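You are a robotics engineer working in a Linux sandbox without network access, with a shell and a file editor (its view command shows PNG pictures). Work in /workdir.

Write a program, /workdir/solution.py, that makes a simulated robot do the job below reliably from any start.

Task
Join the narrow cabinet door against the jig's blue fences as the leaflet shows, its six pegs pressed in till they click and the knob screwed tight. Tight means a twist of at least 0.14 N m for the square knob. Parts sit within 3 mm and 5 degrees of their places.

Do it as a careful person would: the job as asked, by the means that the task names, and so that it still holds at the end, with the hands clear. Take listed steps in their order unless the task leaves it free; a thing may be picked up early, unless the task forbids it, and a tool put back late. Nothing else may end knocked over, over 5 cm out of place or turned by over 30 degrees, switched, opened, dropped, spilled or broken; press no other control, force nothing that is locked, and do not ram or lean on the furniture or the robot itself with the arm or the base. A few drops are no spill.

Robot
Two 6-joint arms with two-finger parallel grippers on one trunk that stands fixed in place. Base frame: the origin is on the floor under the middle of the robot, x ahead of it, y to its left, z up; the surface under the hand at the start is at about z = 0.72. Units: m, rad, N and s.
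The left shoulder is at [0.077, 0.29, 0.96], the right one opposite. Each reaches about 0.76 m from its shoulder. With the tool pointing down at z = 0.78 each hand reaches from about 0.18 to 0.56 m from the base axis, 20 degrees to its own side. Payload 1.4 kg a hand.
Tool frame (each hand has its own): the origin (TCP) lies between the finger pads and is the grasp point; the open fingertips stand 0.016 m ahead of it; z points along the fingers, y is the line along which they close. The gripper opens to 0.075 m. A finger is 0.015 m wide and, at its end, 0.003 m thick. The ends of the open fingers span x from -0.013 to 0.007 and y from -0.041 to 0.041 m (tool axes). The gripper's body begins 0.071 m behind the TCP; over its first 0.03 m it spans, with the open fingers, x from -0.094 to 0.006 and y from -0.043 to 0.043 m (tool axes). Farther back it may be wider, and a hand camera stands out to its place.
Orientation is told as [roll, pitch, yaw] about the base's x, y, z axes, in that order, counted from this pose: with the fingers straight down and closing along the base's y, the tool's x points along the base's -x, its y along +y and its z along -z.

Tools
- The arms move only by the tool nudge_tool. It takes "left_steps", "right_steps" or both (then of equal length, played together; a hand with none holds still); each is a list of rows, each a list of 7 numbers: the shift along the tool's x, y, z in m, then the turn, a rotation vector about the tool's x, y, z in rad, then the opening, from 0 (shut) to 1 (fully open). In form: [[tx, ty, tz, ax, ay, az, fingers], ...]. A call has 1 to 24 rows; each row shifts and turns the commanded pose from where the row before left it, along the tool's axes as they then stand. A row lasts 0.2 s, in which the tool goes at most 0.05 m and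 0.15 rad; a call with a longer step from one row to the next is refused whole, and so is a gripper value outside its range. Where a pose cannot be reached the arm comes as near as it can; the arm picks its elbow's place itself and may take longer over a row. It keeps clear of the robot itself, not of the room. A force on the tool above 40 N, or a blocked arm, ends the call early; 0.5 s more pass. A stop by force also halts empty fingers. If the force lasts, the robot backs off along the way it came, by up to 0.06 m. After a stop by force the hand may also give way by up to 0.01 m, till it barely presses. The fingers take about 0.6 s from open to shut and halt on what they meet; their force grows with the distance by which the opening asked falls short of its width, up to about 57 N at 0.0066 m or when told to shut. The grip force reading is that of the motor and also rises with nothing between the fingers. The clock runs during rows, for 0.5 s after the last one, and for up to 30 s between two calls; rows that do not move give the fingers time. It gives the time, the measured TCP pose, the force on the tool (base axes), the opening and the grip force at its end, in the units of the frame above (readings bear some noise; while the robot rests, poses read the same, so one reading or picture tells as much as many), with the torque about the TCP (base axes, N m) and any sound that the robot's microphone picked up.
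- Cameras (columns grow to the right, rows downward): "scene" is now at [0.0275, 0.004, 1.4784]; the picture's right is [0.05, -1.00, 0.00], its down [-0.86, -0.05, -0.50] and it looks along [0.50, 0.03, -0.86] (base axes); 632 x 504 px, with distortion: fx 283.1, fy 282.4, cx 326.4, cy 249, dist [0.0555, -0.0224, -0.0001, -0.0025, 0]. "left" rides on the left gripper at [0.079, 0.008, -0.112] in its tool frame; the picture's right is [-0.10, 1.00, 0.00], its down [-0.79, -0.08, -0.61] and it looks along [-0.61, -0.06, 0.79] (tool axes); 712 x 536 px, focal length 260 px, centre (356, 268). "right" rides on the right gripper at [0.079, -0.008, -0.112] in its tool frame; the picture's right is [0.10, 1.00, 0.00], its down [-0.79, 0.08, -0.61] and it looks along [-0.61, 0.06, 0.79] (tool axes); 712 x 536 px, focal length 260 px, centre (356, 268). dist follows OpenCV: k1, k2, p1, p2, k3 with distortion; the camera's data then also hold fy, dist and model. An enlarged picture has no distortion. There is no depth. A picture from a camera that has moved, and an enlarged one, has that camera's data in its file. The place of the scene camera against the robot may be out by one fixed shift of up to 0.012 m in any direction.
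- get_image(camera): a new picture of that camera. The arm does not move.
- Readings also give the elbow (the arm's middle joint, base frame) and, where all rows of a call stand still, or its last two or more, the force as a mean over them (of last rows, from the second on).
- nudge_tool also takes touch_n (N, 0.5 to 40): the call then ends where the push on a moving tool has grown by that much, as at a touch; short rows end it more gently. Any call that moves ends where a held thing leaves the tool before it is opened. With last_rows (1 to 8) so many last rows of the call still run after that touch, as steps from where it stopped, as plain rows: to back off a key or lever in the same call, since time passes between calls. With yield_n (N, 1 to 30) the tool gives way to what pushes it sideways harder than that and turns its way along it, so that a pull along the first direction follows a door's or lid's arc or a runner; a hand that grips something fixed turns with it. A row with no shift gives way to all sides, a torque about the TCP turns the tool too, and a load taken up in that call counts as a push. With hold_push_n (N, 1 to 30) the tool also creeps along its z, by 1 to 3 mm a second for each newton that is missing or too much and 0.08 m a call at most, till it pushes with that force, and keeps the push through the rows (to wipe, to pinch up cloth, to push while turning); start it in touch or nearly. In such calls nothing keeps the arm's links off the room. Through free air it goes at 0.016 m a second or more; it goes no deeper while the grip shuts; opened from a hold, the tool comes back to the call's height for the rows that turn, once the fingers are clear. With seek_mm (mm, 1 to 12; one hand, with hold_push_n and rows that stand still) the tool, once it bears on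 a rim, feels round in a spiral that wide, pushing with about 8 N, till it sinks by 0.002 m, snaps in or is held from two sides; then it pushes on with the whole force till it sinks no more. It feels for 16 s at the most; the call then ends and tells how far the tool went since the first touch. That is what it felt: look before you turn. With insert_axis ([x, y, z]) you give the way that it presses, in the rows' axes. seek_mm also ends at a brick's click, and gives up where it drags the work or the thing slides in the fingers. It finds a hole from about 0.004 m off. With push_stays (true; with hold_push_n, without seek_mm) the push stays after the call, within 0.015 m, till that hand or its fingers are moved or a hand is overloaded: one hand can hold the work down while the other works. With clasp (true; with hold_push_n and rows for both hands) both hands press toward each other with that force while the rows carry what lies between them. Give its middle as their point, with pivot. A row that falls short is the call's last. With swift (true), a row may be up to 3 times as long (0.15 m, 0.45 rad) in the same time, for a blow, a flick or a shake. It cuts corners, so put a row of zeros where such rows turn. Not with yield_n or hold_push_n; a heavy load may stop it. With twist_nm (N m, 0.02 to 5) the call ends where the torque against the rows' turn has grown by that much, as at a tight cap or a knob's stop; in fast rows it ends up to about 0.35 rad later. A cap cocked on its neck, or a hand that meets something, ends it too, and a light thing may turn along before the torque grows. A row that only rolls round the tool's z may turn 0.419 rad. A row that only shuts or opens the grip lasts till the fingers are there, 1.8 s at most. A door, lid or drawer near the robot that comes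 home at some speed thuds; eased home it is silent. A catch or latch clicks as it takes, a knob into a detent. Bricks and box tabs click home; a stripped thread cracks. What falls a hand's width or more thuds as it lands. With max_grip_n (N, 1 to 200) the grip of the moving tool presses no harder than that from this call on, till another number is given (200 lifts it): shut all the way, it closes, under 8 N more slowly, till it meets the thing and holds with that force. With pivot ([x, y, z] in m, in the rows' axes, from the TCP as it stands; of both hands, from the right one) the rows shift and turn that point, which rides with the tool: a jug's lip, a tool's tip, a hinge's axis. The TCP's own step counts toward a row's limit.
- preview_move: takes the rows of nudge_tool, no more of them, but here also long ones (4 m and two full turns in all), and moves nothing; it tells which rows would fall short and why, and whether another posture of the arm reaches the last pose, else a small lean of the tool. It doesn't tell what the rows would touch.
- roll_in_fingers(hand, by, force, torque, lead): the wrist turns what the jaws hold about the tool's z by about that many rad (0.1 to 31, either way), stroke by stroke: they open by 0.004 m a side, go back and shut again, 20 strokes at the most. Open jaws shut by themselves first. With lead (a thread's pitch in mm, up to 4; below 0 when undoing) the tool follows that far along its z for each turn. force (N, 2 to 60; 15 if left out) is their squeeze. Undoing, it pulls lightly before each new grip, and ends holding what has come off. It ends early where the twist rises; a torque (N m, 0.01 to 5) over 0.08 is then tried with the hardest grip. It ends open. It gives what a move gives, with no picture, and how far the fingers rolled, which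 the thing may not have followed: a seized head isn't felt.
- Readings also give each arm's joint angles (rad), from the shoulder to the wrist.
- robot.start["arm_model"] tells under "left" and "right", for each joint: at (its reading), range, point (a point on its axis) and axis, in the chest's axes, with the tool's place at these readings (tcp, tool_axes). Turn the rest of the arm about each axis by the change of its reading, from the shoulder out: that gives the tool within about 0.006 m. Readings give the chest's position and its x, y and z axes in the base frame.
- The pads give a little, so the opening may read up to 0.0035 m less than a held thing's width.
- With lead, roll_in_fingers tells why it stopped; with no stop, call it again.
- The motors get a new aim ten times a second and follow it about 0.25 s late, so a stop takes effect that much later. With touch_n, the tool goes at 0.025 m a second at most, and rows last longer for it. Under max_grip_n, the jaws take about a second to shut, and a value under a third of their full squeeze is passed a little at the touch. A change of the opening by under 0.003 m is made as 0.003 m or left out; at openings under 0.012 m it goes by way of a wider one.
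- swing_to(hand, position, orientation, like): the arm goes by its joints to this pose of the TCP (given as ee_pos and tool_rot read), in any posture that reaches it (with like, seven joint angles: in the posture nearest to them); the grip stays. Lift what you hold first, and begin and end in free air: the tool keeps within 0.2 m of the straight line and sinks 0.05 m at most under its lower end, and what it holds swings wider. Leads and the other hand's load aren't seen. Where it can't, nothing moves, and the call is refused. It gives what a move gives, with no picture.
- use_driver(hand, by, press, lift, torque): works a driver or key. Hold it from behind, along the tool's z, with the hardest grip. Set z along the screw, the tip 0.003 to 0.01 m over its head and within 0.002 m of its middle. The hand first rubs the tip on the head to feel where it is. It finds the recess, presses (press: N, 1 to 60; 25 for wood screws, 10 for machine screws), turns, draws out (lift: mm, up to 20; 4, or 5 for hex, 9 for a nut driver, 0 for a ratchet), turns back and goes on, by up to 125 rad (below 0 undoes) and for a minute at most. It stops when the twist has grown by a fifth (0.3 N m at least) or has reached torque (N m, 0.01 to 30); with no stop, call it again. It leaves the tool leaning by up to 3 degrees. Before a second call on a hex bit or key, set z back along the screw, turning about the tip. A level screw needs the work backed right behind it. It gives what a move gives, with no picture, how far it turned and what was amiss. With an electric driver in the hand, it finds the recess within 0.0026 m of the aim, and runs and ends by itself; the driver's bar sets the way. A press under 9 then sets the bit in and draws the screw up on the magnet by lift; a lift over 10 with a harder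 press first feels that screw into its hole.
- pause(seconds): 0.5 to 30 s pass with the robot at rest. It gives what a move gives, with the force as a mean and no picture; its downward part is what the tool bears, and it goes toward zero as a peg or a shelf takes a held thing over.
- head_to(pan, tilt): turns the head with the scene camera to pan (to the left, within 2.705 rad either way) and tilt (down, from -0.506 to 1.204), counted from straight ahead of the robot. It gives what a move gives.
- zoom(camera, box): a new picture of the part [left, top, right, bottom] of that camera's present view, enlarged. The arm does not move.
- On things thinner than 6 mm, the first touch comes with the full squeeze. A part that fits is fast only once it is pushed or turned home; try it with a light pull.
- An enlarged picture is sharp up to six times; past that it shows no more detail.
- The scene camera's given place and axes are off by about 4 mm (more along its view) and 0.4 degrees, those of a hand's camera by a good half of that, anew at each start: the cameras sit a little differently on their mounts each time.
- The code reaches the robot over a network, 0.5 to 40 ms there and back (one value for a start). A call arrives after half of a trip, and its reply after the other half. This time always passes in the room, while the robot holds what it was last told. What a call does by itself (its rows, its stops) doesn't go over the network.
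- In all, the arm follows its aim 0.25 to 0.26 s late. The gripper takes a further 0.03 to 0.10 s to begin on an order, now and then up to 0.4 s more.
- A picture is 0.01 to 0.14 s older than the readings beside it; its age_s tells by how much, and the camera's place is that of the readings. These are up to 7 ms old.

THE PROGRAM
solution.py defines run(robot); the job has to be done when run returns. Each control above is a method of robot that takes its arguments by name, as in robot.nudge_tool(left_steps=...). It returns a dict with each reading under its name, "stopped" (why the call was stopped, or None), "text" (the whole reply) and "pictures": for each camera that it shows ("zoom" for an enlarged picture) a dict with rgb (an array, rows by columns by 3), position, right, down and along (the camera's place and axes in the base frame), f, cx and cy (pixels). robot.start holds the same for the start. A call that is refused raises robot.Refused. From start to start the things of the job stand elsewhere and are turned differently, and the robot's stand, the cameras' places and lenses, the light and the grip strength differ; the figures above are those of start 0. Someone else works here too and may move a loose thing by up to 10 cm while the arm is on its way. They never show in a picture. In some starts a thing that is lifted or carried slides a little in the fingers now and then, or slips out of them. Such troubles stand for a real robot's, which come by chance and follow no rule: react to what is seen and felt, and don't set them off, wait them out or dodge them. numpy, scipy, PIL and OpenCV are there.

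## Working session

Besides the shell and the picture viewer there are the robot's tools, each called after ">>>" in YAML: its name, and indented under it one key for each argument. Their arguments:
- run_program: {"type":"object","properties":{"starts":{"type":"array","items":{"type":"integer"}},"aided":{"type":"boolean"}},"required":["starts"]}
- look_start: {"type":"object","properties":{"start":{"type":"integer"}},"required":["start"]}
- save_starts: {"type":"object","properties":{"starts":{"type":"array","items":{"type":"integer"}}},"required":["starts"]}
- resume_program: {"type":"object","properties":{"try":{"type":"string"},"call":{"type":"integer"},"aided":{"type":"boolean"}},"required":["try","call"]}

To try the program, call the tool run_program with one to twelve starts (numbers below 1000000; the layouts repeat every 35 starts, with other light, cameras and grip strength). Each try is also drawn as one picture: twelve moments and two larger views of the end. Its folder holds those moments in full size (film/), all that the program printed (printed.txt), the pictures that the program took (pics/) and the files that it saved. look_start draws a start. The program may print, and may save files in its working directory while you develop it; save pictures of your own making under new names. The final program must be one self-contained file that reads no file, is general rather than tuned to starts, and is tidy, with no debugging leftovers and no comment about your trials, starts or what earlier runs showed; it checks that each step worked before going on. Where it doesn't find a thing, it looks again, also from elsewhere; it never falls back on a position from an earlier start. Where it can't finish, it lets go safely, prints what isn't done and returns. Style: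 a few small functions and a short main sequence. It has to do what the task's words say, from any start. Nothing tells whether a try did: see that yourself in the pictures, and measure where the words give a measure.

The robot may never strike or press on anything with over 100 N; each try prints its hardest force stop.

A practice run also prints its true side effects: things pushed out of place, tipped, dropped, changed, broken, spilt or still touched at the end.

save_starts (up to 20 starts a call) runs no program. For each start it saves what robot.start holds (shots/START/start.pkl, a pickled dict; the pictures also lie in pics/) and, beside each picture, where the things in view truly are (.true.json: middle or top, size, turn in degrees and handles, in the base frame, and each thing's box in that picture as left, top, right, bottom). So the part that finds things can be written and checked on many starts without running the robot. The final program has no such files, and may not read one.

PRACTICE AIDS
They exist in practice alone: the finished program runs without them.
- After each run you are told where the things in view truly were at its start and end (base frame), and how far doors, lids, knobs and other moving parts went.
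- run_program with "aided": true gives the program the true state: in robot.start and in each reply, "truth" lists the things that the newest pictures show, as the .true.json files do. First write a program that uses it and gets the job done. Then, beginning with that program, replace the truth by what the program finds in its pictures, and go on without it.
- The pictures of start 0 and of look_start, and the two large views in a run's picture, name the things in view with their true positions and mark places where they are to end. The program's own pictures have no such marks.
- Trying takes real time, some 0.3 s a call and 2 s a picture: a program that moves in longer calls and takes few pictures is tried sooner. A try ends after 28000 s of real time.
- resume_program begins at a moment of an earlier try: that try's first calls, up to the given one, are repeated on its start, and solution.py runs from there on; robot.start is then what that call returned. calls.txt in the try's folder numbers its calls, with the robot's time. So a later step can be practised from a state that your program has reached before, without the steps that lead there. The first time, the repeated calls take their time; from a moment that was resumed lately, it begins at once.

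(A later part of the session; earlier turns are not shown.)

```bash
cd /workdir; cat src/70_frame.py src/80_pegs.py src/85_knob.py src/89_work.py; cat exp/util.py exp/e2.py
```

```text
# ---------------------------------------------------------------- joining the frame

Slot = namedtuple("Slot", "kind x y yaw short aside")
SLOTS = [Slot("stile", -0.021, -0.165, 0, np.arange(0.016, 0.12, 0.02), 0.004),
         Slot("rail", -0.065, -0.02, 0, (0.028, 0.04, 0.055), 0.011),
         Slot("panel", -0.065, -0.0925, 0, (0.019, 0.03, 0.045), 0.004),
         Slot("rail", -0.065, -0.165, 0, (0.028, 0.04, 0.055), 0.011),
         Slot("panel", -0.065, -0.2375, 0, (0.019, 0.03, 0.045), 0.004),
         Slot("knob rail", -0.065, -0.31, 0, (0.028, 0.04, 0.055), 0.011),
         Slot("stile", -0.109, -0.165, np.pi, (0.028, 0.04), 0.004)]
Face = namedtuple("Face", "reach floor top opening")
FRONTS = {"stile": Face(0.021, 0.005, 0.019, 0.07), "panel": Face(0.029, 0.003, 0.0113, 0.05),
          "rail": Face(0.0452, 0.003, 0.0114, 0.011)}
SIDES = {"stile": Face(0.165, 0.009, 0.019, 0.013), "panel": Face(0.052, 0.004, 0.0127, 0.013),
         "rail": Face(0.02, 0.009, 0.019, 0.013)}
DOOR_PLAY = sliding(0.002, 0.008)


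def home_of(bench, slot):
    return bench.jig.pose @ flat(slot.x, slot.y, BOARD - TABLE, slot.yaw)


def offset(bench, part, slot):
    """How far the part lies beyond and to the left of its place, and by how much it is turned."""
    x, y, _ = apply(inverse(bench.jig.pose), part.place)
    return x - slot.x, y - slot.y, wrap(heading(part.pose) - heading(bench.jig.pose), np.pi)


def touching(face, way, tilt):
    """The hand's pose, from the middle of a part's foot, with the fingers on the face that is pushed this way."""
    axes = tool_axes(0, tilt)
    fingers = hand_points(face.opening)[0][:2 * len(FINGER_POINTS)] @ axes.T
    floor = fingers[:, 2].min() - face.floor
    low = fingers[fingers[:, 2] < floor + face.top]
    contact = low[low @ way > (low @ way).max() - 0.0008].mean(0)
    return pose(-face.reach * way - (contact[0], contact[1], floor), axes)


def come_beside(bench, part, faces, way, travel):
    """Lowers the fingers next to the part. Gives the arm, and its pose when it touches."""
    face, along = faces[part.kind.split()[-1]], bench.jig.pose[:3, :3] @ way
    holds = np.array([touching(face, way, tilt * DEG) for tilt in (22, 28, 10, 34, 0, 40, -12, 48)])
    askew = wrap(heading(part.pose) - heading(bench.jig.pose), np.pi)
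    tools = shifted(pose(part.place, bench.jig.pose[:3, :3]) @ holds, np.cross(askew * UP, -face.reach * along))
    costs = np.array([strain(bench, arm, shifted(tools, -0.005 * along), face.opening, [])
                      + strain(bench, arm, shifted(tools, (travel + 0.004) * along), face.opening, bench.things)
                      + 0.7 * np.arange(len(holds)) for arm in bench.arms])
    if costs.min() == np.inf:
        raise Trouble(f"the {part.kind} can't be pushed")
    side, best = np.unravel_index(costs.argmin(), costs.shape)
    arm, touch, planned = bench.arms[side], tools[best], part.pose
    arm.opening = face.opening
    bench.travel(arm, shifted(touch, 0.025 * UP - 0.005 * along))
    find_again(bench, arm, part, 0.0005)
    part.pose = planned
    lower(arm, shifted(touch, -0.005 * along))
    debug("beside", arm.side, round(np.arcsin(-touch[2, 0]) / DEG), arm.miss(touch) * -1000)
    return arm, touch


def push_forward(bench, part, way, more):
    """Pushes the part this far towards the back fence; aiming further by some more gives the force."""
    forward = bench.jig.pose[:3, 0]
    arm, touch = come_beside(bench, part, FRONTS, np.array([1.0, 0, 0]), way)
    for share in np.linspace(0, 1, int(way / 0.03) + 2)[1:]:
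        arm.move(shifted(touch, (share * way - 0.004) * forward), pace=0.12, touch_n=18)
    arm.shift(arm.miss(shifted(touch, (way + more) * forward)), touch_n=16)
    debug("pushed", arm, twist_to(shifted(touch, way * forward), arm.pose))
    part.pose = shifted(part.pose, forward * np.clip(-arm.miss(touch) @ forward, 0, way))
    back = shifted(arm.pose, -0.006 * forward)
    arm.move(back, shifted(back, HOVER * UP - 0.01 * forward))


def nudge_aside(bench, part, way):
    """The opening fingers shift the part this far to the left."""
    arm, _ = come_beside(bench, part, SIDES, np.array([0, np.sign(way), 0]), 0.0)
    planned = part.pose
    find_again(bench, arm, part, 0.0005)
    gap = clearance(arm.pose[None], *hand_points(arm.width), [part])[0]
    debug("nudge", part.kind, arm.side, way * 1000, gap * 1000)
    narrow = arm.opening
    arm.grip(arm.width + 2 * (gap + abs(way)))
    arm.grip(narrow)
    part.pose = shifted(planned, way * bench.jig.pose[:3, 1])
    arm.move(shifted(arm.pose, 0.025 * UP))


def slide_home(bench, part, slot):
    """First sideways into line, then forward into the groove, till the head camera shows it in its place."""
    guided = (slot.kind.endswith("rail") or slot.yaw) and not bench.play.size
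    for count in range(10):
        bench.inspect(part, sliding(0.004, 0.003 / part.shape.radius))
        beyond, left, askew = offset(bench, part, slot)
        debug("offset", part.kind, beyond * 1000, left * 1000, askew / DEG)
        allowed = min(0.0008 + 0.00025 * count, 0.002)
        if beyond < -0.01 and not (-0.0022 if guided else -0.008) < left < 0.002:
            nudge_aside(bench, part, -left + 0.0005)
        elif -beyond + abs(askew) * SIDES[part.kind.split()[-1]].reach > allowed + 0.0004:
            push_forward(bench, part, -beyond, min(0.0035 + 0.0015 * count, 0.009))
        elif left < -allowed and not guided:
            nudge_aside(bench, part, -left + 0.0015)
        else:
            return
    raise Trouble(f"the {part.kind} does not go home")


def square_up(bench):
    """Brings the closed frame back against the fences by its front stile."""
    bench.play = DOOR_PLAY
    slide_home(bench, bench.joined[len(SLOTS) - 1], SLOTS[-1])


def lined_up(bench, slot):
    """The part that already lies on the board in front of this slot, if any."""
    for part in bench.loose:
        beyond, left, askew = offset(bench, part, slot)
        facing = slot.kind != "stile" or np.cos(heading(part.pose) - heading(home_of(bench, slot))) > 0
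        if part.kind == slot.kind and facing and lies_flat(part.pose) and abs(part.place[2] - BOARD) < 0.003 and abs(askew) < 0.1:
            if -slot.short[-1] - 0.01 < beyond < 0.003 and -0.015 < left < 0.004:
                return part
    return None


def join(bench, slot):
    home, part = home_of(bench, slot), lined_up(bench, slot)
    if part is None:
        flips = (0,) if slot.kind == "stile" else (0, np.pi)
        goals = [shifted(home, bench.jig.pose[:3, :3] @ (-short, -slot.aside, 0)) @ flat(0, 0, 0, flip)
                 for short in slot.short for flip in flips]
        arm, goal = Route(bench, slot.kind, goals, 20 * np.repeat(slot.short, len(flips))).fetch()
        part = arm.held
        put_down(bench, arm, goal)
    slide_home(bench, part, slot)
    bench.loose.remove(part)
    bench.joined.append(part)

# ---------------------------------------------------------------- the pegs

HOLES = [(x, y) for y in (-0.31, -0.165, -0.02) for x in (-0.03, -0.1)]
PEG_TIP = np.array([0, 0, -0.017])


def bring_over(bench, arm, goal, part, spot, tip):
    """Brings the held thing's tip to just above a spot of the part. Gives the spot, and the tip in the tool's frame."""
    above = pose(apply(part.pose, spot) + 0.005 * UP - tip, goal[:3, :3])
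    bench.travel(arm, shifted(above @ arm.hold, 0.018 * UP))
    bench.look(arm, part, sliding(0.001, 0.003))
    check_hold(arm)
    point = apply(inverse(arm.hold), tip)
    lower(arm, pose(apply(part.pose, spot) + 0.005 * UP - tip, goal[:3, :3]) @ arm.hold, point)
    if not bench.look(arm, part, sliding(0.0007, 0.002), apply(part.pose, spot) + np.outer((0, 0.015), UP)):
        raise Trouble(f"the {part.kind} is not where it was")
    return apply(part.pose, spot), point


def fit_in(bench, kind, part, spot, tip, depth, force):
    """Fetches a thing and lets its tip down past the spot; where it bears on the rim, it tries again close by."""
    goals = [flat(*apply(part.pose, spot) - tip - (depth + 0.002) * UP, k * 15 * DEG) for k in range(24)]
    arm, goal = Route(bench, kind, goals).fetch()
    for aside in (0, 0.002, -0.002, 0, 0.0038, -0.0038):
        rim, point = bring_over(bench, arm, goal, part, spot, tip)
        aim = rim + aside * np.cross(UP, arm.pose[:3, 1])
        if aside:
            arm.creep(aim + 0.003 * UP, point, force)
        arm.creep(aim - depth * UP, point, force)
        debug("depth", kind, round(np.arcsin(-arm.pose[2, 0]) / DEG), aside, (rim - arm.bearing(point)) * 1000, arm.force)
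        if rim[2] - arm.bearing(point)[2] > 0.003:
            arm.origin = None
            return arm
        arm.ease()
    raise Trouble(f"the {kind} does not go into its place")


def hover_over(bench, peg, stile, mouth):
    """Brings a hand over the peg in this hole, to where it sees its height. Gives the arm and the grip."""
    seated = pose(apply(stile.pose, mouth) + 0.005 * UP)
    grips = [grip for grip in grips_of(Thing("peg", seated)) if -0.1 < -grip.hold[2, 0] < 0.72]
    costs = np.array([strains(bench, arm, peg, grips, seated[None])[:, 0] + [grip.cost for grip in grips] for arm in bench.arms])
    side, best = np.unravel_index(costs.argmin(), costs.shape)
    peg.pose = shifted(seated, 0.004 * UP)
    hover(bench, bench.arms[side], peg, grips[best])
    return bench.arms[side], grips[best]


def peg_height(bench, arm, peg, stile, mouth):
    """How far the head of the peg in this hole stands off the stile."""
    for guess, lean in ((0.001, 0.01), (0.005, 0.05), (0.008, 0.08)):
        peg.pose = pose(apply(stile.pose, mouth) + (0.005 + guess) * UP)
        root = spread(0.0004 + 0.012 * lean, 0.0004 + 0.012 * lean, 0.0025, lean, lean, 0)
        if bench.look(arm, peg, root, apply(peg.pose, peg.shape.points)) > 0.62:
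            debug("proud", (peg.place[2] - 0.005 - DOOR_TOP) * 1000, np.arccos(peg.pose[2, 2]) / DEG)
            return peg.place[2] - 0.005 - DOOR_TOP
    raise Trouble("the peg is not in its hole")


def press(arm, stile, mouth, force):
    """Presses the held peg down its hole and lets go. Tells whether it clicked."""
    arm.grip(0.0, max_grip_n=200)
    clicked = arm.creep(apply(stile.pose, mouth) - 0.03 * UP, apply(inverse(arm.hold), PEG_TIP), force)
    debug("clicked", clicked, arm.force)
    arm.ease()
    let_go(arm)
    return clicked


def set_peg(bench, hole):
    """Presses a peg into the hole till it clicks. A hand that lies far over only starts it, and takes it anew."""
    square_up(bench)
    place = apply(bench.jig.pose, (*hole, DOOR_TOP - TABLE))
    stile, mouth = min(((part, mouth) for part in bench.joined for mouth in part.shape.holes),
                       key=lambda pair: norm(apply(pair[0].pose, pair[1]) - place))
    peg = next((peg for peg in bench.loose if norm(peg.place - place - 0.007 * UP) < 0.008 and peg.pose[2, 2] > 0.9), None)
    clicked = False
    if peg is None:
        arm = fit_in(bench, "peg", stile, mouth, PEG_TIP, 0.006, 7)
        peg = arm.held
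        clicked = press(arm, stile, mouth, 31 if -0.25 < -arm.pose[2, 0] < 0.68 else 10)
    for count in range(4):
        arm, grip = hover_over(bench, peg, stile, mouth)
        if peg_height(bench, arm, peg, stile, mouth) < (0.0013 if clicked else 0.0005 * count - 0.001 * (count == 0)):
            bench.loose.remove(peg)
            bench.joined.append(peg)
            return
        peg.pose = pose(peg.place)
        close_on(bench, arm, peg, grip)
        clicked = press(arm, stile, mouth, 31) or clicked
    raise Trouble("the peg does not go home")

# ---------------------------------------------------------------- the knob

STUD_FOOT, STUD_TOP = np.array([0, 0, 0.019]), np.array([0, 0, 0.031])
STEP = 15 * DEG
SEATING, FIRM = 0.12, 0.3


def about(place, angle):
    """A clockwise turn about the upright through this place."""
    return flat(*place, -angle) @ pose(-place)


def sweep(bench, arm, knob, tool):
    """Through how many steps the hand can turn the knob from this pose on, and at what strain."""
    costs = strain(bench, arm, np.array([about(knob.place, k * STEP) @ tool for k in range(13)]), 0.055, [knob])
    count = int(np.argmax(np.r_[costs, np.inf] > 7)) - 1
    return count, costs[:count + 1].mean() if count > 0 else np.inf


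def best_stroke(bench, knob):
    """The arm, grip and number of steps of the longest easy turn."""
    grips = [grip._replace(opening=0.055) for grip in grips_of(knob) if grip.cost < 10 and grip.hold[2, 0] <= 1e-6]
    options = [(arm, grip, *sweep(bench, arm, knob, knob.pose @ grip.hold)) for arm in bench.arms for grip in grips]
    return max(options, key=lambda o: min(o[2], 7) + 0.2 * o[2] - 0.3 * o[3] + 3 * o[1].hold[2, 0] + (o[0] is bench.active))[:3]


def knob_height(bench, arm, knob, rail):
    """How far the knob's foot stands off the door."""
    knob.pose = flat(*rail.place[:2], knob.place[2], heading(knob.pose))
    if bench.look(arm, knob, spread(0.002, 0.002, 0.002, 0.01, 0.01, 0.1), apply(knob.pose, knob.shape.points)) < 0.45:
        raise Trouble("the knob is not on its stud")
    return knob.place[2] - DOOR_TOP


def set_knob(bench, rail):
    """Fetches the knob and lets it down over the stud."""
    arm = fit_in(bench, "knob", rail, STUD_TOP, np.zeros(3), 0.012, 4)
    knob = arm.held
    knob.pose = flat(*apply(rail.pose, STUD_FOOT) + 0.0045 * UP, heading(arm.pose @ inverse(arm.hold)))
    arm.ease()
    let_go(arm)
    return knob


def stroke(bench, knob, rail, firm):
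    """Takes the knob and turns it once, keeping the door at the fences. Tells whether the twist stopped it."""
    arm, grip, steps = best_stroke(bench, knob)
    if steps < 1:
        raise Trouble("no hand can turn the knob")
    hover(bench, arm, knob, grip)
    knob_height(bench, arm, knob, rail)
    close_on(bench, arm, knob, grip)
    angle, pace, twist = (min(20 * DEG, steps * STEP), 0.13, FIRM) if firm else (steps * STEP, 0.4, SEATING)
    start, back = arm.pose, (home_of(bench, SLOTS[5])[:3, 3] - rail.place + (0.001 * firm, 0, 0)).clip(-0.005, 0.005) * (1, 1, 0)
    arm.move(*[shifted(about(knob.place, share * angle) @ start, share * back) for share in np.linspace(0, 1, 9)[1:]],
             pace=pace, twist_nm=twist)
    resisted = "torque" in arm.stopped
    knob.pose = about(knob.place, heading(start) - heading(arm.pose)) @ knob.pose
    debug("turned", arm.side, firm, round(wrap(heading(start) - heading(arm.pose)) / DEG), "z", (knob.place[2] - DOOR_TOP) * 1000, back * 1000, resisted)
    let_go(arm)
    return resisted


def screw_knob(bench):
    """Runs the knob down its stud; once it seats, slow strokes tighten it."""
    square_up(bench)
    rail = bench.joined[5]
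    knob = next((thing for thing in bench.loose if thing.kind == "knob" and thing.pose[2, 2] > 0.95
                 and norm(thing.place - apply(rail.pose, STUD_FOOT)) < 0.009), None) or set_knob(bench, rail)
    careful = 0
    for _ in range(70):
        resisted = stroke(bench, knob, rail, careful > 0)
        if resisted and careful and knob_height(bench, bench.active, knob, rail) < 0.0015:
            bench.loose.remove(knob)
            bench.joined.append(knob)
            return
        careful = 2 if resisted else max(0, careful - 1)
    raise Trouble("the knob does not get tight")

# ---------------------------------------------------------------- the job

def empty_hands(bench):
    """Puts back what a hand still holds, or else lets it down where it is."""
    for arm in bench.arms:
        if arm.held and arm.origin is not None:
            with contextlib.suppress(Trouble, bench.robot.Refused):
                put_down(bench, arm, arm.origin)
        if arm.held and arm.origin is not None:
            arm.follow(arm.solve(straight(arm.pose, shifted(arm.pose, (TABLE - arm.pose[2, 3]) * UP)), arm.q)[0], 0.1, touch_n=6)
        if arm.held:
            let_go(arm)


def go_on(bench):
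    """Joins the next part in the leaflet's order."""
    done = len(bench.joined)
    if done < len(SLOTS):
        join(bench, SLOTS[done])
    elif done < len(SLOTS) + len(HOLES):
        set_peg(bench, HOLES[done - len(SLOTS)])
    else:
        screw_knob(bench)


def attempt(bench, step):
    """Does a step; after a mishap it looks at the table anew and tries again, less bound to the easiest way."""
    for count in range(8):
        try:
            if count:
                empty_hands(bench)
                bench.survey(by_head=count % 3 > 0)
            bench.whim = 2.0 * max(0, count - 1)
            return step(bench)
        except (Trouble, bench.robot.Refused) as trouble:
            debug("trouble")
            reason = trouble
    raise Trouble(reason)

import pickle,time,traceback,sys
np.set_printoptions(precision=2,suppress=True,linewidth=200)
def overlay(fit,k=0):
    pic=fit.pictures[k]; im=pic.rgb.copy(); u=fit.project(pic,fit.visible())[0]
    for w in u: cv2.circle(im,(int(w[0]*16),int(w[1]*16)),10,(255,0,0),-1,cv2.LINE_AA,4)
    return im
COUNT=[0]; LOG=[]; CALLS=[0]
def save(name,im):
    COUNT[0]+=1; cv2.imwrite(f'o{COUNT[0]:03d}_{name}.jpg',im[...,::-1]); return COUNT[0]
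def mm(t): return np.r_[t[:3]*1000,t[3:]/DEG].round(1)
def log(*a):
    s=f'[{CALLS[0]}] '+' '.join(f'{x:.3f}' if isinstance(x,float) else str(x) for x in a)
    with open('log.txt','a') as f: f.write(s+'\n')
def debug(what,*a):
    if what=='look':
        fit,arm,focus=a; n=save('look',np.hstack([overlay(fit,k) for k in range(len(fit.pictures))])); P=fit.poses()
        log(f'o{n} look',arm.side,f'{fit.overall:.2f}','arm',mm(twist_to(fit.starts[0],P[0])),*([focus.kind,f'{fit.matches[0]:.2f}',mm(twist_to(fit.starts[1],P[1]))[[0,1,5]]] if focus else []))
    elif what=='inspect':
        fit,part=a; n=save('inspect',overlay(fit)); log(f'o{n} inspect',part.kind,f'{fit.matches[0]:.2f} {fit.overall:.2f}',mm(twist_to(fit.starts[0],fit.poses()[0]))[:3])
    elif what=='press':
        arm,miss=a; log('  press',(miss*1000).round(1),'flex',((arm.bearing((0,0,0))-arm.pose[:3,3])*1000).round(1),arm.force,arm.reply.get('heard',''))
    elif what=='hold':
        fit,arm,thing=a; n=save('hold',overlay(fit)); log(f'o{n} hold',thing.kind,f'{fit.matches[0]:.2f} w{arm.width*1000:.1f}',mm(twist_to(fit.starts[1],fit.poses()[1])))
    elif what=='grasp':
        arm,thing,target=a; log('grasp',arm.side,thing.kind,thing.place.round(3),'tilt',round(np.arcsin(-target[2,0])/DEG),'miss',mm(twist_to(target,arm.pose)),arm.force)
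    elif what=='put':
        arm,thing,goal=a; log('put',arm.side,thing.kind,goal[:3,3].round(3),'miss',mm(twist_to(goal,arm.pose@inverse(arm.hold))),arm.force)
    elif what=='peg':
        view,peg,seen=a; f=Fit([view.picture],view.camera,np.eye(4),FIXED,[(seen,FIXED)]); n=save('peg',overlay(f)); log(f'o{n} peg {seen.match:.2f}',mm(twist_to(peg.pose,seen.pose)))
    elif what=='shift':
        arm,by,before,step=a; log('  shift',(by*1000).round(1),'err',((arm.pose-before)[:3,3]*1000-by*1000).round(1),'dq',(step[:3]*1000).round(0),'q3 %.2f'%arm.q[2],arm.force)
    elif what=='trouble': log('TROUBLE',' < '.join(f.name for f in traceback.extract_tb(sys.exc_info()[2])[::-1]),repr(sys.exc_info()[1]))
    elif what=='fallen': log('fallen',a[1][0][1].kind,[(round(float(s),2),round(float(t.match),2),round(np.arccos(min(1,t.pose[2,2]))/DEG)) for s,t in sorted(a[1],key=lambda o:-o[0])[:3]])
    elif what=='found':
        b,view=a; im=view.picture.rgb.copy()
        for t in b.loose:
            f=Fit([view.picture],view.camera,np.eye(4),FIXED,[(t,FIXED)])
            for w in f.project(view.picture,f.visible())[0]: cv2.circle(im,(int(w[0]*16),int(w[1]*16)),10,(255,0,0),-1,cv2.LINE_AA,4)
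        n=save('found',im); log(f'o{n} found, missing',b.missing(),[(t.kind,round(float(t.match),2),round(np.arccos(min(1,t.pose[2,2]))/DEG)) for t in b.loose if t.kind!='peg' and (t.match<.86 or not lies_flat(t.pose))])
        th=lambda t:(t.kind,t.pose)
        pickle.dump(dict(png=cv2.imencode('.png',view.picture.rgb)[1],f=view.picture.f,centre=view.picture.centre,call=CALLS[0],camera=view.camera,jig=b.jig.pose,leaflet=b.leaflet.pose,loose=list(map(th,b.loose)),joined=list(map(th,b.joined)),lost=list(map(th,b.lost))),open(f'found{n:03d}.pkl','wb'))
    elif what=='pushed': log('pushed',mm(a[1]),a[0].force)
    else: log(what,*a)
REC=[]
_send=Arm.send
def _rec(self,commands,**o):
    q0,c0=self.q,self.command; r=_send(self,commands,**o)
    REC.append(dict(call=CALLS[0],side=self.side,q0=q0,c0=c0,commands=np.array(commands),q=self.q,c=self.command,lead=self.lead,read=self.read,pose=self.pose,o=o,reply={k:v for k,v in self.reply.items() if k!='pictures'},by=sys._getframe(2).f_code.co_name))
    return r
Arm.send=_rec
def dump(): pickle.dump(REC,open('rec.pkl','wb'))
class Counted:
    def __init__(s,r): s.r=r; s.start=r.start; s.Refused=r.Refused
    def __getattr__(s,n):
        f=getattr(s.r,n)
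        def g(**k):
            CALLS[0]+=1; r=f(**k)
            extra=[l for l in r['text'].split('\n') if l and not l.startswith(('left_','right_','left joints','right joints','time','chest','head','stops so'))] if n in('nudge_tool','roll_in_fingers','pause','swing_to') else []
            if extra: log('   >',' | '.join(extra)[:400])
            return r
        return g
def checkpoint(b,name):
    b.use(None)
    th=lambda t:(t.kind,t.pose)
    d=dict(start={k:v for k,v in b.robot.start.items() if k!='truth'},jig=b.jig.pose,leaflet=b.leaflet.pose,head=b.head,scene=b.robot.get_image(camera='scene')['pictures']['scene'],front=b.front,left=b.left,loose=list(map(th,b.loose)),joined=list(map(th,b.joined)),
      active=b.arms.index(b.active) if b.active else None,arms=[{k:getattr(a,k) for k in 'errors covariance q opening read command mount width force taut'.split()} for a in b.arms],calls=0)
    d['calls']=CALLS[0]; pickle.dump(d,open(f'cp_{name}.pkl','wb')); log('CHECKPOINT',name)
def restore(robot,path):
    d=pickle.load(open(path,'rb')); r=Counted(robot); r.start=d['start']; CALLS[0]=d['calls']
    b=Bench.__new__(Bench); b.robot=r; b.arms=[Arm(r,'left'),Arm(r,'right')]
    for a,s in zip(b.arms,d['arms']): a.__dict__.update(s)
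    b.jig,b.leaflet=Thing('jig',d['jig']),Thing('leaflet',d['leaflet']); b.scene=Picture(d['scene']); b.head,b.front,b.left=d['head'],d['front'],d['left']
    b.loose,b.joined=[Thing(*t) for t in d['loose']],[Thing(*t) for t in d['joined']]; b.active=None if d['active'] is None else b.arms[d['active']]
    b.lost=[]; b.focus=None; b.whim=0.0; b.play=DOOR_PLAY if len(b.joined)>=7 else FIXED; b.furnish(); return b
def bare_arms(robot,n):
    now=robot.start; r=Counted(robot); r.start=pickle.load(open(f'/workdir/shots/{n}/start.pkl','rb')); arms=[Arm(r,'left'),Arm(r,'right')]
    for a in arms: a.note(now); a.command=a.read; a.opening=a.width
    return arms

def stages(b,t0,last=14):
    while len(b.joined)<last:
        attempt(b,go_on); k=len(b.joined); log('DONE',k-1,round(time.time()-t0))
        if k in (7,13): checkpoint(b,str(k))
    if last==14: attempt(b,square_up)
    b.use(None); log('FINAL',[(np.array(offset(b,p,s))*(1000,1000,1/DEG)).round(1).tolist() for p,s in zip(b.joined,SLOTS)])
    print('done')
def inject(chance,kinds,seed):
    """fake slips for practice"""
    rng=np.random.default_rng(seed); follow=Arm.follow
    def fake(self,path,pace,**o):
        if self.held and self.held.kind in kinds and sys._getframe(1).f_code.co_name=='travel' and len(path)>25 and rng.random()<chance:
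            k=int(len(path)*rng.uniform(.15,.9)); follow(self,path[:k],pace,**o)
            log('INJECT',self.held.kind,(self.pose@inverse(self.hold))[:3,3].round(3))
            self.grip(self.width+.012); self.grip(0.0); self.swing(self.read); self.lose()
        return follow(self,path,pace,**o)
    Arm.follow=fake
def run(robot):
    t0=time.time(); b=None
    try:
        b=Bench(Counted(robot)); log('missing',b.missing(),'front',b.front,'left',b.left,'jig',b.jig.place)
        for arm in b.arms: b.calibrate(arm)
        stages(b,t0)
    except Exception as e:
        log(traceback.format_exc()); print('FAILED',repr(e))
    dump()
```

```bash
cd /workdir; cat t_v3.py; cat t_all.py; cat mk_real.py; cat sim.py; cat sim2.sh; cat why.py; cat dev.py
```

```text
from dev import *
L=pickle.load(open('layouts.pkl','rb')); out=[]
for st in range(35):
    d=L[st]; T=d['camera']; pic=Picture(dict(rgb=cv2.imdecode(d['png'],1),f=d['f'],cx=d['centre'][0],cy=d['centre'][1],position=T[:3,3],right=T[:3,0],down=T[:3,1],along=T[:3,2]))
    ov=Overview(pic,T,[TRUNK,Thing('leaflet',d['leaflet'])]); ov=Overview(pic,T,[TRUNK,Thing('leaflet',d['leaflet'])],d['left']); known=[Thing('jig',d['jig'])]+[Thing(*t) for t in d['loose'] if t[0]!='peg']
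    pegs=ov.find_pegs(9,known)
    for i,t in enumerate(pegs):
        if t.place[2]>BOARD+.005 or i>=6:
            u=pic.pixels(T,t.place).astype(int); g=pic.tone[u[1]-24:u[1]+25,u[0]-24:u[0]+25,1]
            if g.size and (i>=6 or t.match<.8): print(f'{st}/{i} z{t.place[2]:.3f} up{t.pose[2,2]:.0f} d{np.percentile(g,75)-np.median(g[19:30,19:30]):.2f}',end='; ')
        if i>=5:
            im=crop(pic.rgb,pic,T,t.place,24,2).copy(); cv2.putText(im,f'{st} {i} {t.match:.2f}',(1,11),0,.4,(255,0,0)); out.append((t.match,im))
ims=[im for _,im in sorted(out,key=lambda o:o[0]) if _<.78][-60:]
while len(ims)%15: ims.append(ims[0]*0)
cv2.imwrite('/tmp/m.png',np.vstack([np.hstack(ims[i:i+15]) for i in range(0,len(ims),15)])[...,::-1])
"""true and best false matches per kind over all layouts"""
from dev import *
L=pickle.load(open('layouts.pkl','rb')); R={}
for st in eval(sys.argv[1]):
    d=L[st]; T=d['camera']; pic=Picture(dict(rgb=cv2.imdecode(d['png'],1),f=d['f'],cx=d['centre'][0],cy=d['centre'][1],position=T[:3,3],right=T[:3,0],down=T[:3,1],along=T[:3,2]))
    ov=Overview(pic,T,[TRUNK,Thing('leaflet',d['leaflet'])]); jig=Thing('jig',d['jig']); W=[k for k in PARTS if k!='peg']
    f=ov.find_parts(W,[jig]); true=[t for t in f]
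    for t in f: R.setdefault(t.kind,[[],[]])[0].append((round(float(t.match),2),st))
    if len(f)<9: print(st,'missing',Counter(W)-Counter(t.kind for t in f))
    for k in set(W):
        o=[ov.fit(k,P,sliding(.002,.002/SHAPES[k].radius)).refine().kept() for P in ov.candidates(k,12)]
        o=[t for t in o if not any(overlap(t,u) for u in f+[jig])]
        if o: t=max(o,key=lambda t:t.match); R[k][1].append((round(float(t.match),2),st,round(t.place[1]-d['left'],2)>0))
    pegs=ov.find_pegs(9,f+[jig]); R.setdefault('peg',[[],[]])[0]+=[(round(float(t.match),2),st) for t in pegs[:6]]; R['peg'][1]+=[(round(float(t.match),2),st) for t in pegs[6:]]
for k,(a,b) in R.items(): print(k,sorted(a)[:5],'false',[(x[0],x[1])+(('off',) if len(x)>2 and x[2] else ()) for x in sorted(b)[::-1][:6]])
"""layouts from head mosaics"""
from dev import *
L={}; ims=[]
def load_found(f):
    d=pickle.load(open(f,'rb')); T=d['camera']
    return d,Picture(dict(rgb=cv2.imdecode(d['png'],1),f=d['f'],cx=d['centre'][0],cy=d['centre'][1],position=T[:3,3],right=T[:3,0],down=T[:3,1],along=T[:3,2]))
if __name__=='__main__':
  for st in range(35):
    b=Bench.__new__(Bench); b.arms=[]; b.joined=[]; b.lost=[]; b.loose=[]
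    if st<12:
        o=pickle.load(open(f'runs/004_start{st}/out.pkl','rb'))
        pic=mosaic([r['pictures']['zoom'] for r in o[1:]]); ov=Overview(pic,pic.told,[TRUNK]); b.jig=ov.find_jig(); b.leaflet=ov.find_leaflet(b.jig); cam=ov.camera
        b.find_loose(Overview(pic,cam,[TRUNK,b.leaflet]))
    else:
        d,pic=load_found(glob.glob(f'runs/04[23]_start{st}/found001.pkl')[0]); cam=d['camera']
        b.jig,b.leaflet,b.loose=Thing('jig',d['jig']),Thing('leaflet',d['leaflet']),[Thing(*t) for t in d['loose']]
    ov=Overview(pic,cam,[TRUNK]); left=ov.table_edge(apply(b.jig.pose,(-.05,.05,0)),(0,1,0))[1]
    L[st]=dict(jig=b.jig.pose,leaflet=b.leaflet.pose,loose=[(t.kind,t.pose) for t in b.loose],left=left,png=cv2.imencode('.jpg',pic.rgb,[1,95])[1],f=pic.f,centre=pic.centre,camera=cam)
    print(st,b.missing() or '','%.3f'%(left-b.jig.place[1]),end=' ; ')
  pickle.dump(L,open('layouts.pkl','wb'))
"""offline planning harness: perfect arms, no pictures"""
exec(open('dev.py').read())
import traceback
VERB='-v' in sys.argv
class Refused(Exception): pass
class Fake:
    Refused=Refused
    def __init__(s,start):
        s.start=start; s.L={h:Linkage(start,h) for h in ('left','right')}; s.calls=0
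        for l in s.L.values(): l.errors=l.errors*0
        s.cmd={h:read_pose(start,h) for h in s.L}; s.q={h:l.zero for h,l in s.L.items()}; s.w={h:.075 for h in s.L}; s.rows=0
    def reply(s):
        r={'stopped':None,'text':''}
        for h,l in s.L.items():
            T=l.chain(s.q[h])[0]; r[h+'_ee_pos']=T[:3,3]; r[h+'_tool_rot']=Rotation.from_matrix(T[:3,:3]@FINGERS_DOWN).as_euler('xyz'); r[h+'_width']=s.w[h]; r[h+'_ft_force']=[0,0,0]; r[h+'_joint angles']=np.insert(s.q[h],2,0); r[h+'_moment']=[0,0,0]
        return r
    def nudge_tool(s,**k):
        s.calls+=1
        for h in s.L:
            for row in k.get(h+'_steps',[]):
                assert norm(row[:3])<=.05 and norm(row[3:6])<=.15 and 0<=row[6]<=1,row
                s.cmd[h]=s.cmd[h]@pose(row[:3],turn(row[3:6])); s.rows+=1
                held=s.arms[h=='right'].held
                s.w[h]=max(row[6]*.075,{'peg':.014,'knob':.03,'stile':.042,'panel':.058}.get(held.kind,.04) if held else 0)
            if h+'_steps' in k: s.q[h]=s.L[h].solve(s.cmd[h],s.q[h],40)[0]
        return s.reply()
    def swing_to(s,hand,position,orientation,**k):
        s.calls+=1; s.cmd[hand]=pose(position,Rotation.from_euler('xyz',orientation).as_matrix()@FINGERS_DOWN); s.q[hand]=s.L[hand].solve(s.cmd[hand])[0]; return s.reply()
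FRICTION_LAG=FRICTION_LAG*0; USUAL_ERRORS=USUAL_ERRORS*0
Bench.look=lambda *a,**k:1.0
Bench.inspect=lambda s,*a:s.use(None)
Bench.survey=lambda s,**k:s.use(None)
Arm.find_mount=lambda s:True
check_hold=lambda arm:None
find_peg_again=lambda *a:None
def _creep(s,spot,point=(0,0,0),*a,**k): s.move(shifted(s.pose,spot-apply(s.pose,point))); return False
Arm.creep=_creep
def peg_height(bench,arm,peg,stile,mouth):
    h=0. if STATE['home'] else .004; peg.pose=pose(apply(stile.pose,mouth)+(0.005+h)*UP); return h
STATE={}
def press(arm,stile,mouth,force):
    STATE['home']=force>20; arm.held.pose=arm.pose@inverse(arm.hold); let_go(arm); return force>20
def stroke(bench,knob,rail,firm):
    arm,grip,steps=best_stroke(bench,knob); NOTE.append(f'{arm.side[0]}x{steps}'); hover(bench,arm,knob,grip); return True
knob_height=lambda *a:0.
NOTE=[]
def debug(what,*a):
    if what=='grasp': NOTE.append(f"{a[0].side[0].upper()}{round(np.arcsin(-a[2][2,0])/DEG)}")
    if what=='depth': NOTE.append(f'>{a[1]}')
    if what=='drawn': NOTE.append('DRAWN')
    if what=='beside': NOTE.append(f'{a[0][0]}{a[1]}')
    if what=='trouble': NOTE.append('TROUBLE('+'<'.join(f.name for f in traceback.extract_tb(sys.exc_info()[2])[:1:-1])+': '+str(sys.exc_info()[1])+')')
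    if what=='plan' and VERB: print('   ',*a)
def make(n):
    start=pickle.load(open(f'shots/{n}/start.pkl','rb')); r=Fake(start)
    L=pickle.load(open('layouts.pkl','rb'))[n]
    b=Bench.__new__(Bench); b.robot=r; r.arms=b.arms=[Arm(r,'left'),Arm(r,'right')]; b.joined=[]; b.lost=[]; b.active=None; b.whim=0.; b.play=FIXED
    for a in b.arms: a.swing(a.parking)
    b.jig=Thing('jig',L['jig']); b.leaflet=Thing('leaflet',L['leaflet']); b.loose=[Thing(*t) for t in L['loose']]
    b.front=min(apply(t.pose,t.shape.skin)[:,0].min() for t in b.things); b.left=L['left']; b.furnish(); return b
def trial(n,parts):
    b=make(n); t0=time.time(); NOTE.clear()
    try:
        if 'f' in parts:
            for a in b.arms: b.calibrate(a)
        for slot in SLOTS:
            if 'f' in parts: NOTE.append('|'); attempt(b,go_on)
            else:
                p=next(t for t in b.loose if t.kind==slot.kind); b.loose.remove(p); b.joined.append(p); p.pose=home_of(b,slot)
        for hole in HOLES if 'p' in parts else ():
            if any(t.kind=='peg' for t in b.loose): NOTE.append('|'); attempt(b,go_on)
        if 'k' in parts: NOTE.append('|'); attempt(b,screw_knob)
        res='ok'
    except Trouble as e: res='FAIL '+str(e)
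    seen=[]
    for x in NOTE:
        if not (x.startswith('TROUBLE') and x in seen): seen.append(x)
    print(n,res,f'{time.time()-t0:.0f}s',' '.join(seen),flush=True)
if __name__=='__main__':
    for n in eval(sys.argv[2]): trial(n,sys.argv[1])
export OMP_NUM_THREADS=1 OPENBLAS_NUM_THREADS=1
(timeout 570 python sim.py $1 "list(${2:-range(35)})[::2]" > /tmp/a.txt 2>&1 &  timeout 570 python sim.py $1 "list(${2:-range(35)})[1::2]" > /tmp/b.txt 2>&1; wait); cat /tmp/a.txt /tmp/b.txt | grep -v '^ *[~^]*$' | sort -n -s | cut -c1-${W:-200}
import sys; args=sys.argv[1:]; sys.argv=sys.argv[:1]
exec(open('sim.py').read().replace("__name__=='__main__'","False"))
def top(b,name):
    im=np.full((330,520,3),255,np.uint8); f=lambda p:np.c_[260-p[:,1]*450,330-(p[:,0]-.1)*450].astype(np.int32)
    for t in b.furniture[:2]+b.things:
        for s in t.shape.solids: cv2.polylines(im,[cv2.convexHull(f(apply(t.pose,s)))],True,(0,0,200) if t.kind=='knob rail' else (0,0,0))
    for y in (.3,-.3):
        for r in (.49,.61,.7): cv2.circle(im,tuple(int(v) for v in f(np.array([[.06,y]]))[0]),int(r*450),(200,200,200))
    cv2.putText(im,name,(5,15),0,.5,(0,0,0)); return im
LAST=[]
_strain=strain
def strain(bench,arm,tools,opening,ignore):
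    LAST.append((arm,tools,opening,ignore)); return _strain(bench,arm,tools,opening,ignore)
def why(b,arm,tools,opening,ignore):
    ok=(arm.solve(tools)[1]<3e-4); up=arm.solve(shifted(tools,.045*UP))[1]<3e-4; c=Counter()
    for t in b.obstacles():
        if all(t is not i for i in ignore) and ok.any():
            n=(clearance(tools[ok],*hand_points(opening),[t])<=0).sum()
            if n: c[t.kind]+=int(n)
    return f'{arm.side[0]} n{len(tools)} reach{ok.sum()} up{(ok&up).sum()} {dict(c)}'
def attempt(b,step):
    global B; B=b
    try: step(b)
    except Exception as e:
        print('  ',e,'|',' ; '.join(why(b,*l) for l in LAST[-int(args[2]):]))
        tb=sys.exc_info()[2]
        while tb.tb_next: tb=tb.tb_next
        L=tb.tb_frame.f_locals
        raise Trouble
ims=[]
for n in eval(args[1]):
    B=None; trial(n,args[0]); ims.append(top(B or make(n),str(n)))
while len(ims)%3: ims.append(ims[0]*0)
cv2.imwrite('/tmp/m.png',np.vstack([np.hstack(ims[i:i+3]) for i in range(0,len(ims),3)]))
import glob,pickle,sys,time,os
import numpy as np
np.set_printoptions(precision=2,suppress=True,linewidth=200)
for f in sorted(glob.glob('/workdir/src/[0-8]*.py')): exec(compile(open(f).read(),f,'exec'))
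from dump import show
def overlay(fit,k=0):
    pic=fit.pictures[k]; im=pic.rgb.copy(); u=fit.project(pic,fit.visible())[0]
    for w in u: cv2.circle(im,(int(w[0]*16),int(w[1]*16)),12,(255,0,0),-1,cv2.LINE_AA,4)
    return im
KIND={'door stile':('stile',90),'door rail':('rail',90),'knob rail':('knob rail',90),'raised panel':('panel',90),'square knob':('knob',0),'peg holder':('holder',90)}
def from_truth(truth):
    out=[]
    for t in truth:
        if t['name'] in KIND:
            k,a=KIND[t['name']]; out.append(Thing(k,flat(*t['centre'][:2],round(t['foot_top_z'][0],3),(t['yaw']+a)*DEG)))
    return out
def read_pose(r,h): return pose(r[h+'_ee_pos'],Rotation.from_euler('xyz',r[h+'_tool_rot']).as_matrix()@FINGERS_DOWN)
def draw(pic,cam,things,im=None,col=(255,0,0)):
    im=pic.rgb.copy() if im is None else im
    for t in things:
        f=Fit([pic],cam,np.eye(4),FIXED,[(t,FIXED)]); u=f.project(pic,f.visible())[0]
        for w in u: cv2.circle(im,(int(w[0]*16),int(w[1]*16)),10,col,-1,cv2.LINE_AA,4)
        c=pic.pixels(cam,t.place); cv2.putText(im,f'{t.kind} {t.match:.2f}',(int(c[0]),int(c[1])),0,0.45,(255,255,0),1)
    return im
def debug(*a): pass
import json
from PIL import Image
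def load(p):
    d=json.load(open(p+'.json')); d['rgb']=np.array(Image.open(p+'.png').convert('RGB')); return Picture(d)
def load_raw(p):
    d=json.load(open(p+'.json')); d['rgb']=np.array(Image.open(p+'.png').convert('RGB')); return d
def surveys(run):
    """all head mosaics of a run"""
    fs=sorted(glob.glob(f'/workdir/runs/{run}/pics/*.png'),key=lambda f:int(os.path.basename(f).split('_')[0])); out=[]
    for i,f in enumerate(fs):
        if f.endswith('scene.png') and len(fs)>i+6 and all(g.endswith('zoom.png') for g in fs[i+1:i+7]): out.append(mosaic([load_raw(g[:-4]) for g in fs[i+1:i+7]]))
    return out
def mosaic_at(run,last):
    fs=[glob.glob(f'/workdir/runs/{run}/pics/{k:03d}_zoom.png')[0][:-4] for k in range(last-5,last+1)]
    return mosaic([load_raw(f) for f in fs])
def crop(im,pic,cam,place,r=110,scale=2):
    c=pic.pixels(cam,place).astype(int); p=np.pad(im,((r,r),(r,r),(0,0))); return cv2.resize(p[c[1]:c[1]+2*r,c[0]:c[0]+2*r],None,fx=scale,fy=scale,interpolation=cv2.INTER_CUBIC)
```

```bash
cd /workdir; sed -i 's/im=crop(pic.rgb,pic,T,t.place,24,2)/im=crop(pic.rgb,pic,T,t.place,22,3)/; s/\[-60:\]/[-40:]/; s/%15/%10/; s/i:i+15\]) for i in range(0,len(ims),15)/i:i+10]) for i in range(0,len(ims),10)/' t_v3.py; time python t_v3.py >/dev/null
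```

```text
real	0m42.005s
user	0m41.767s
sys	0m0.276s
```

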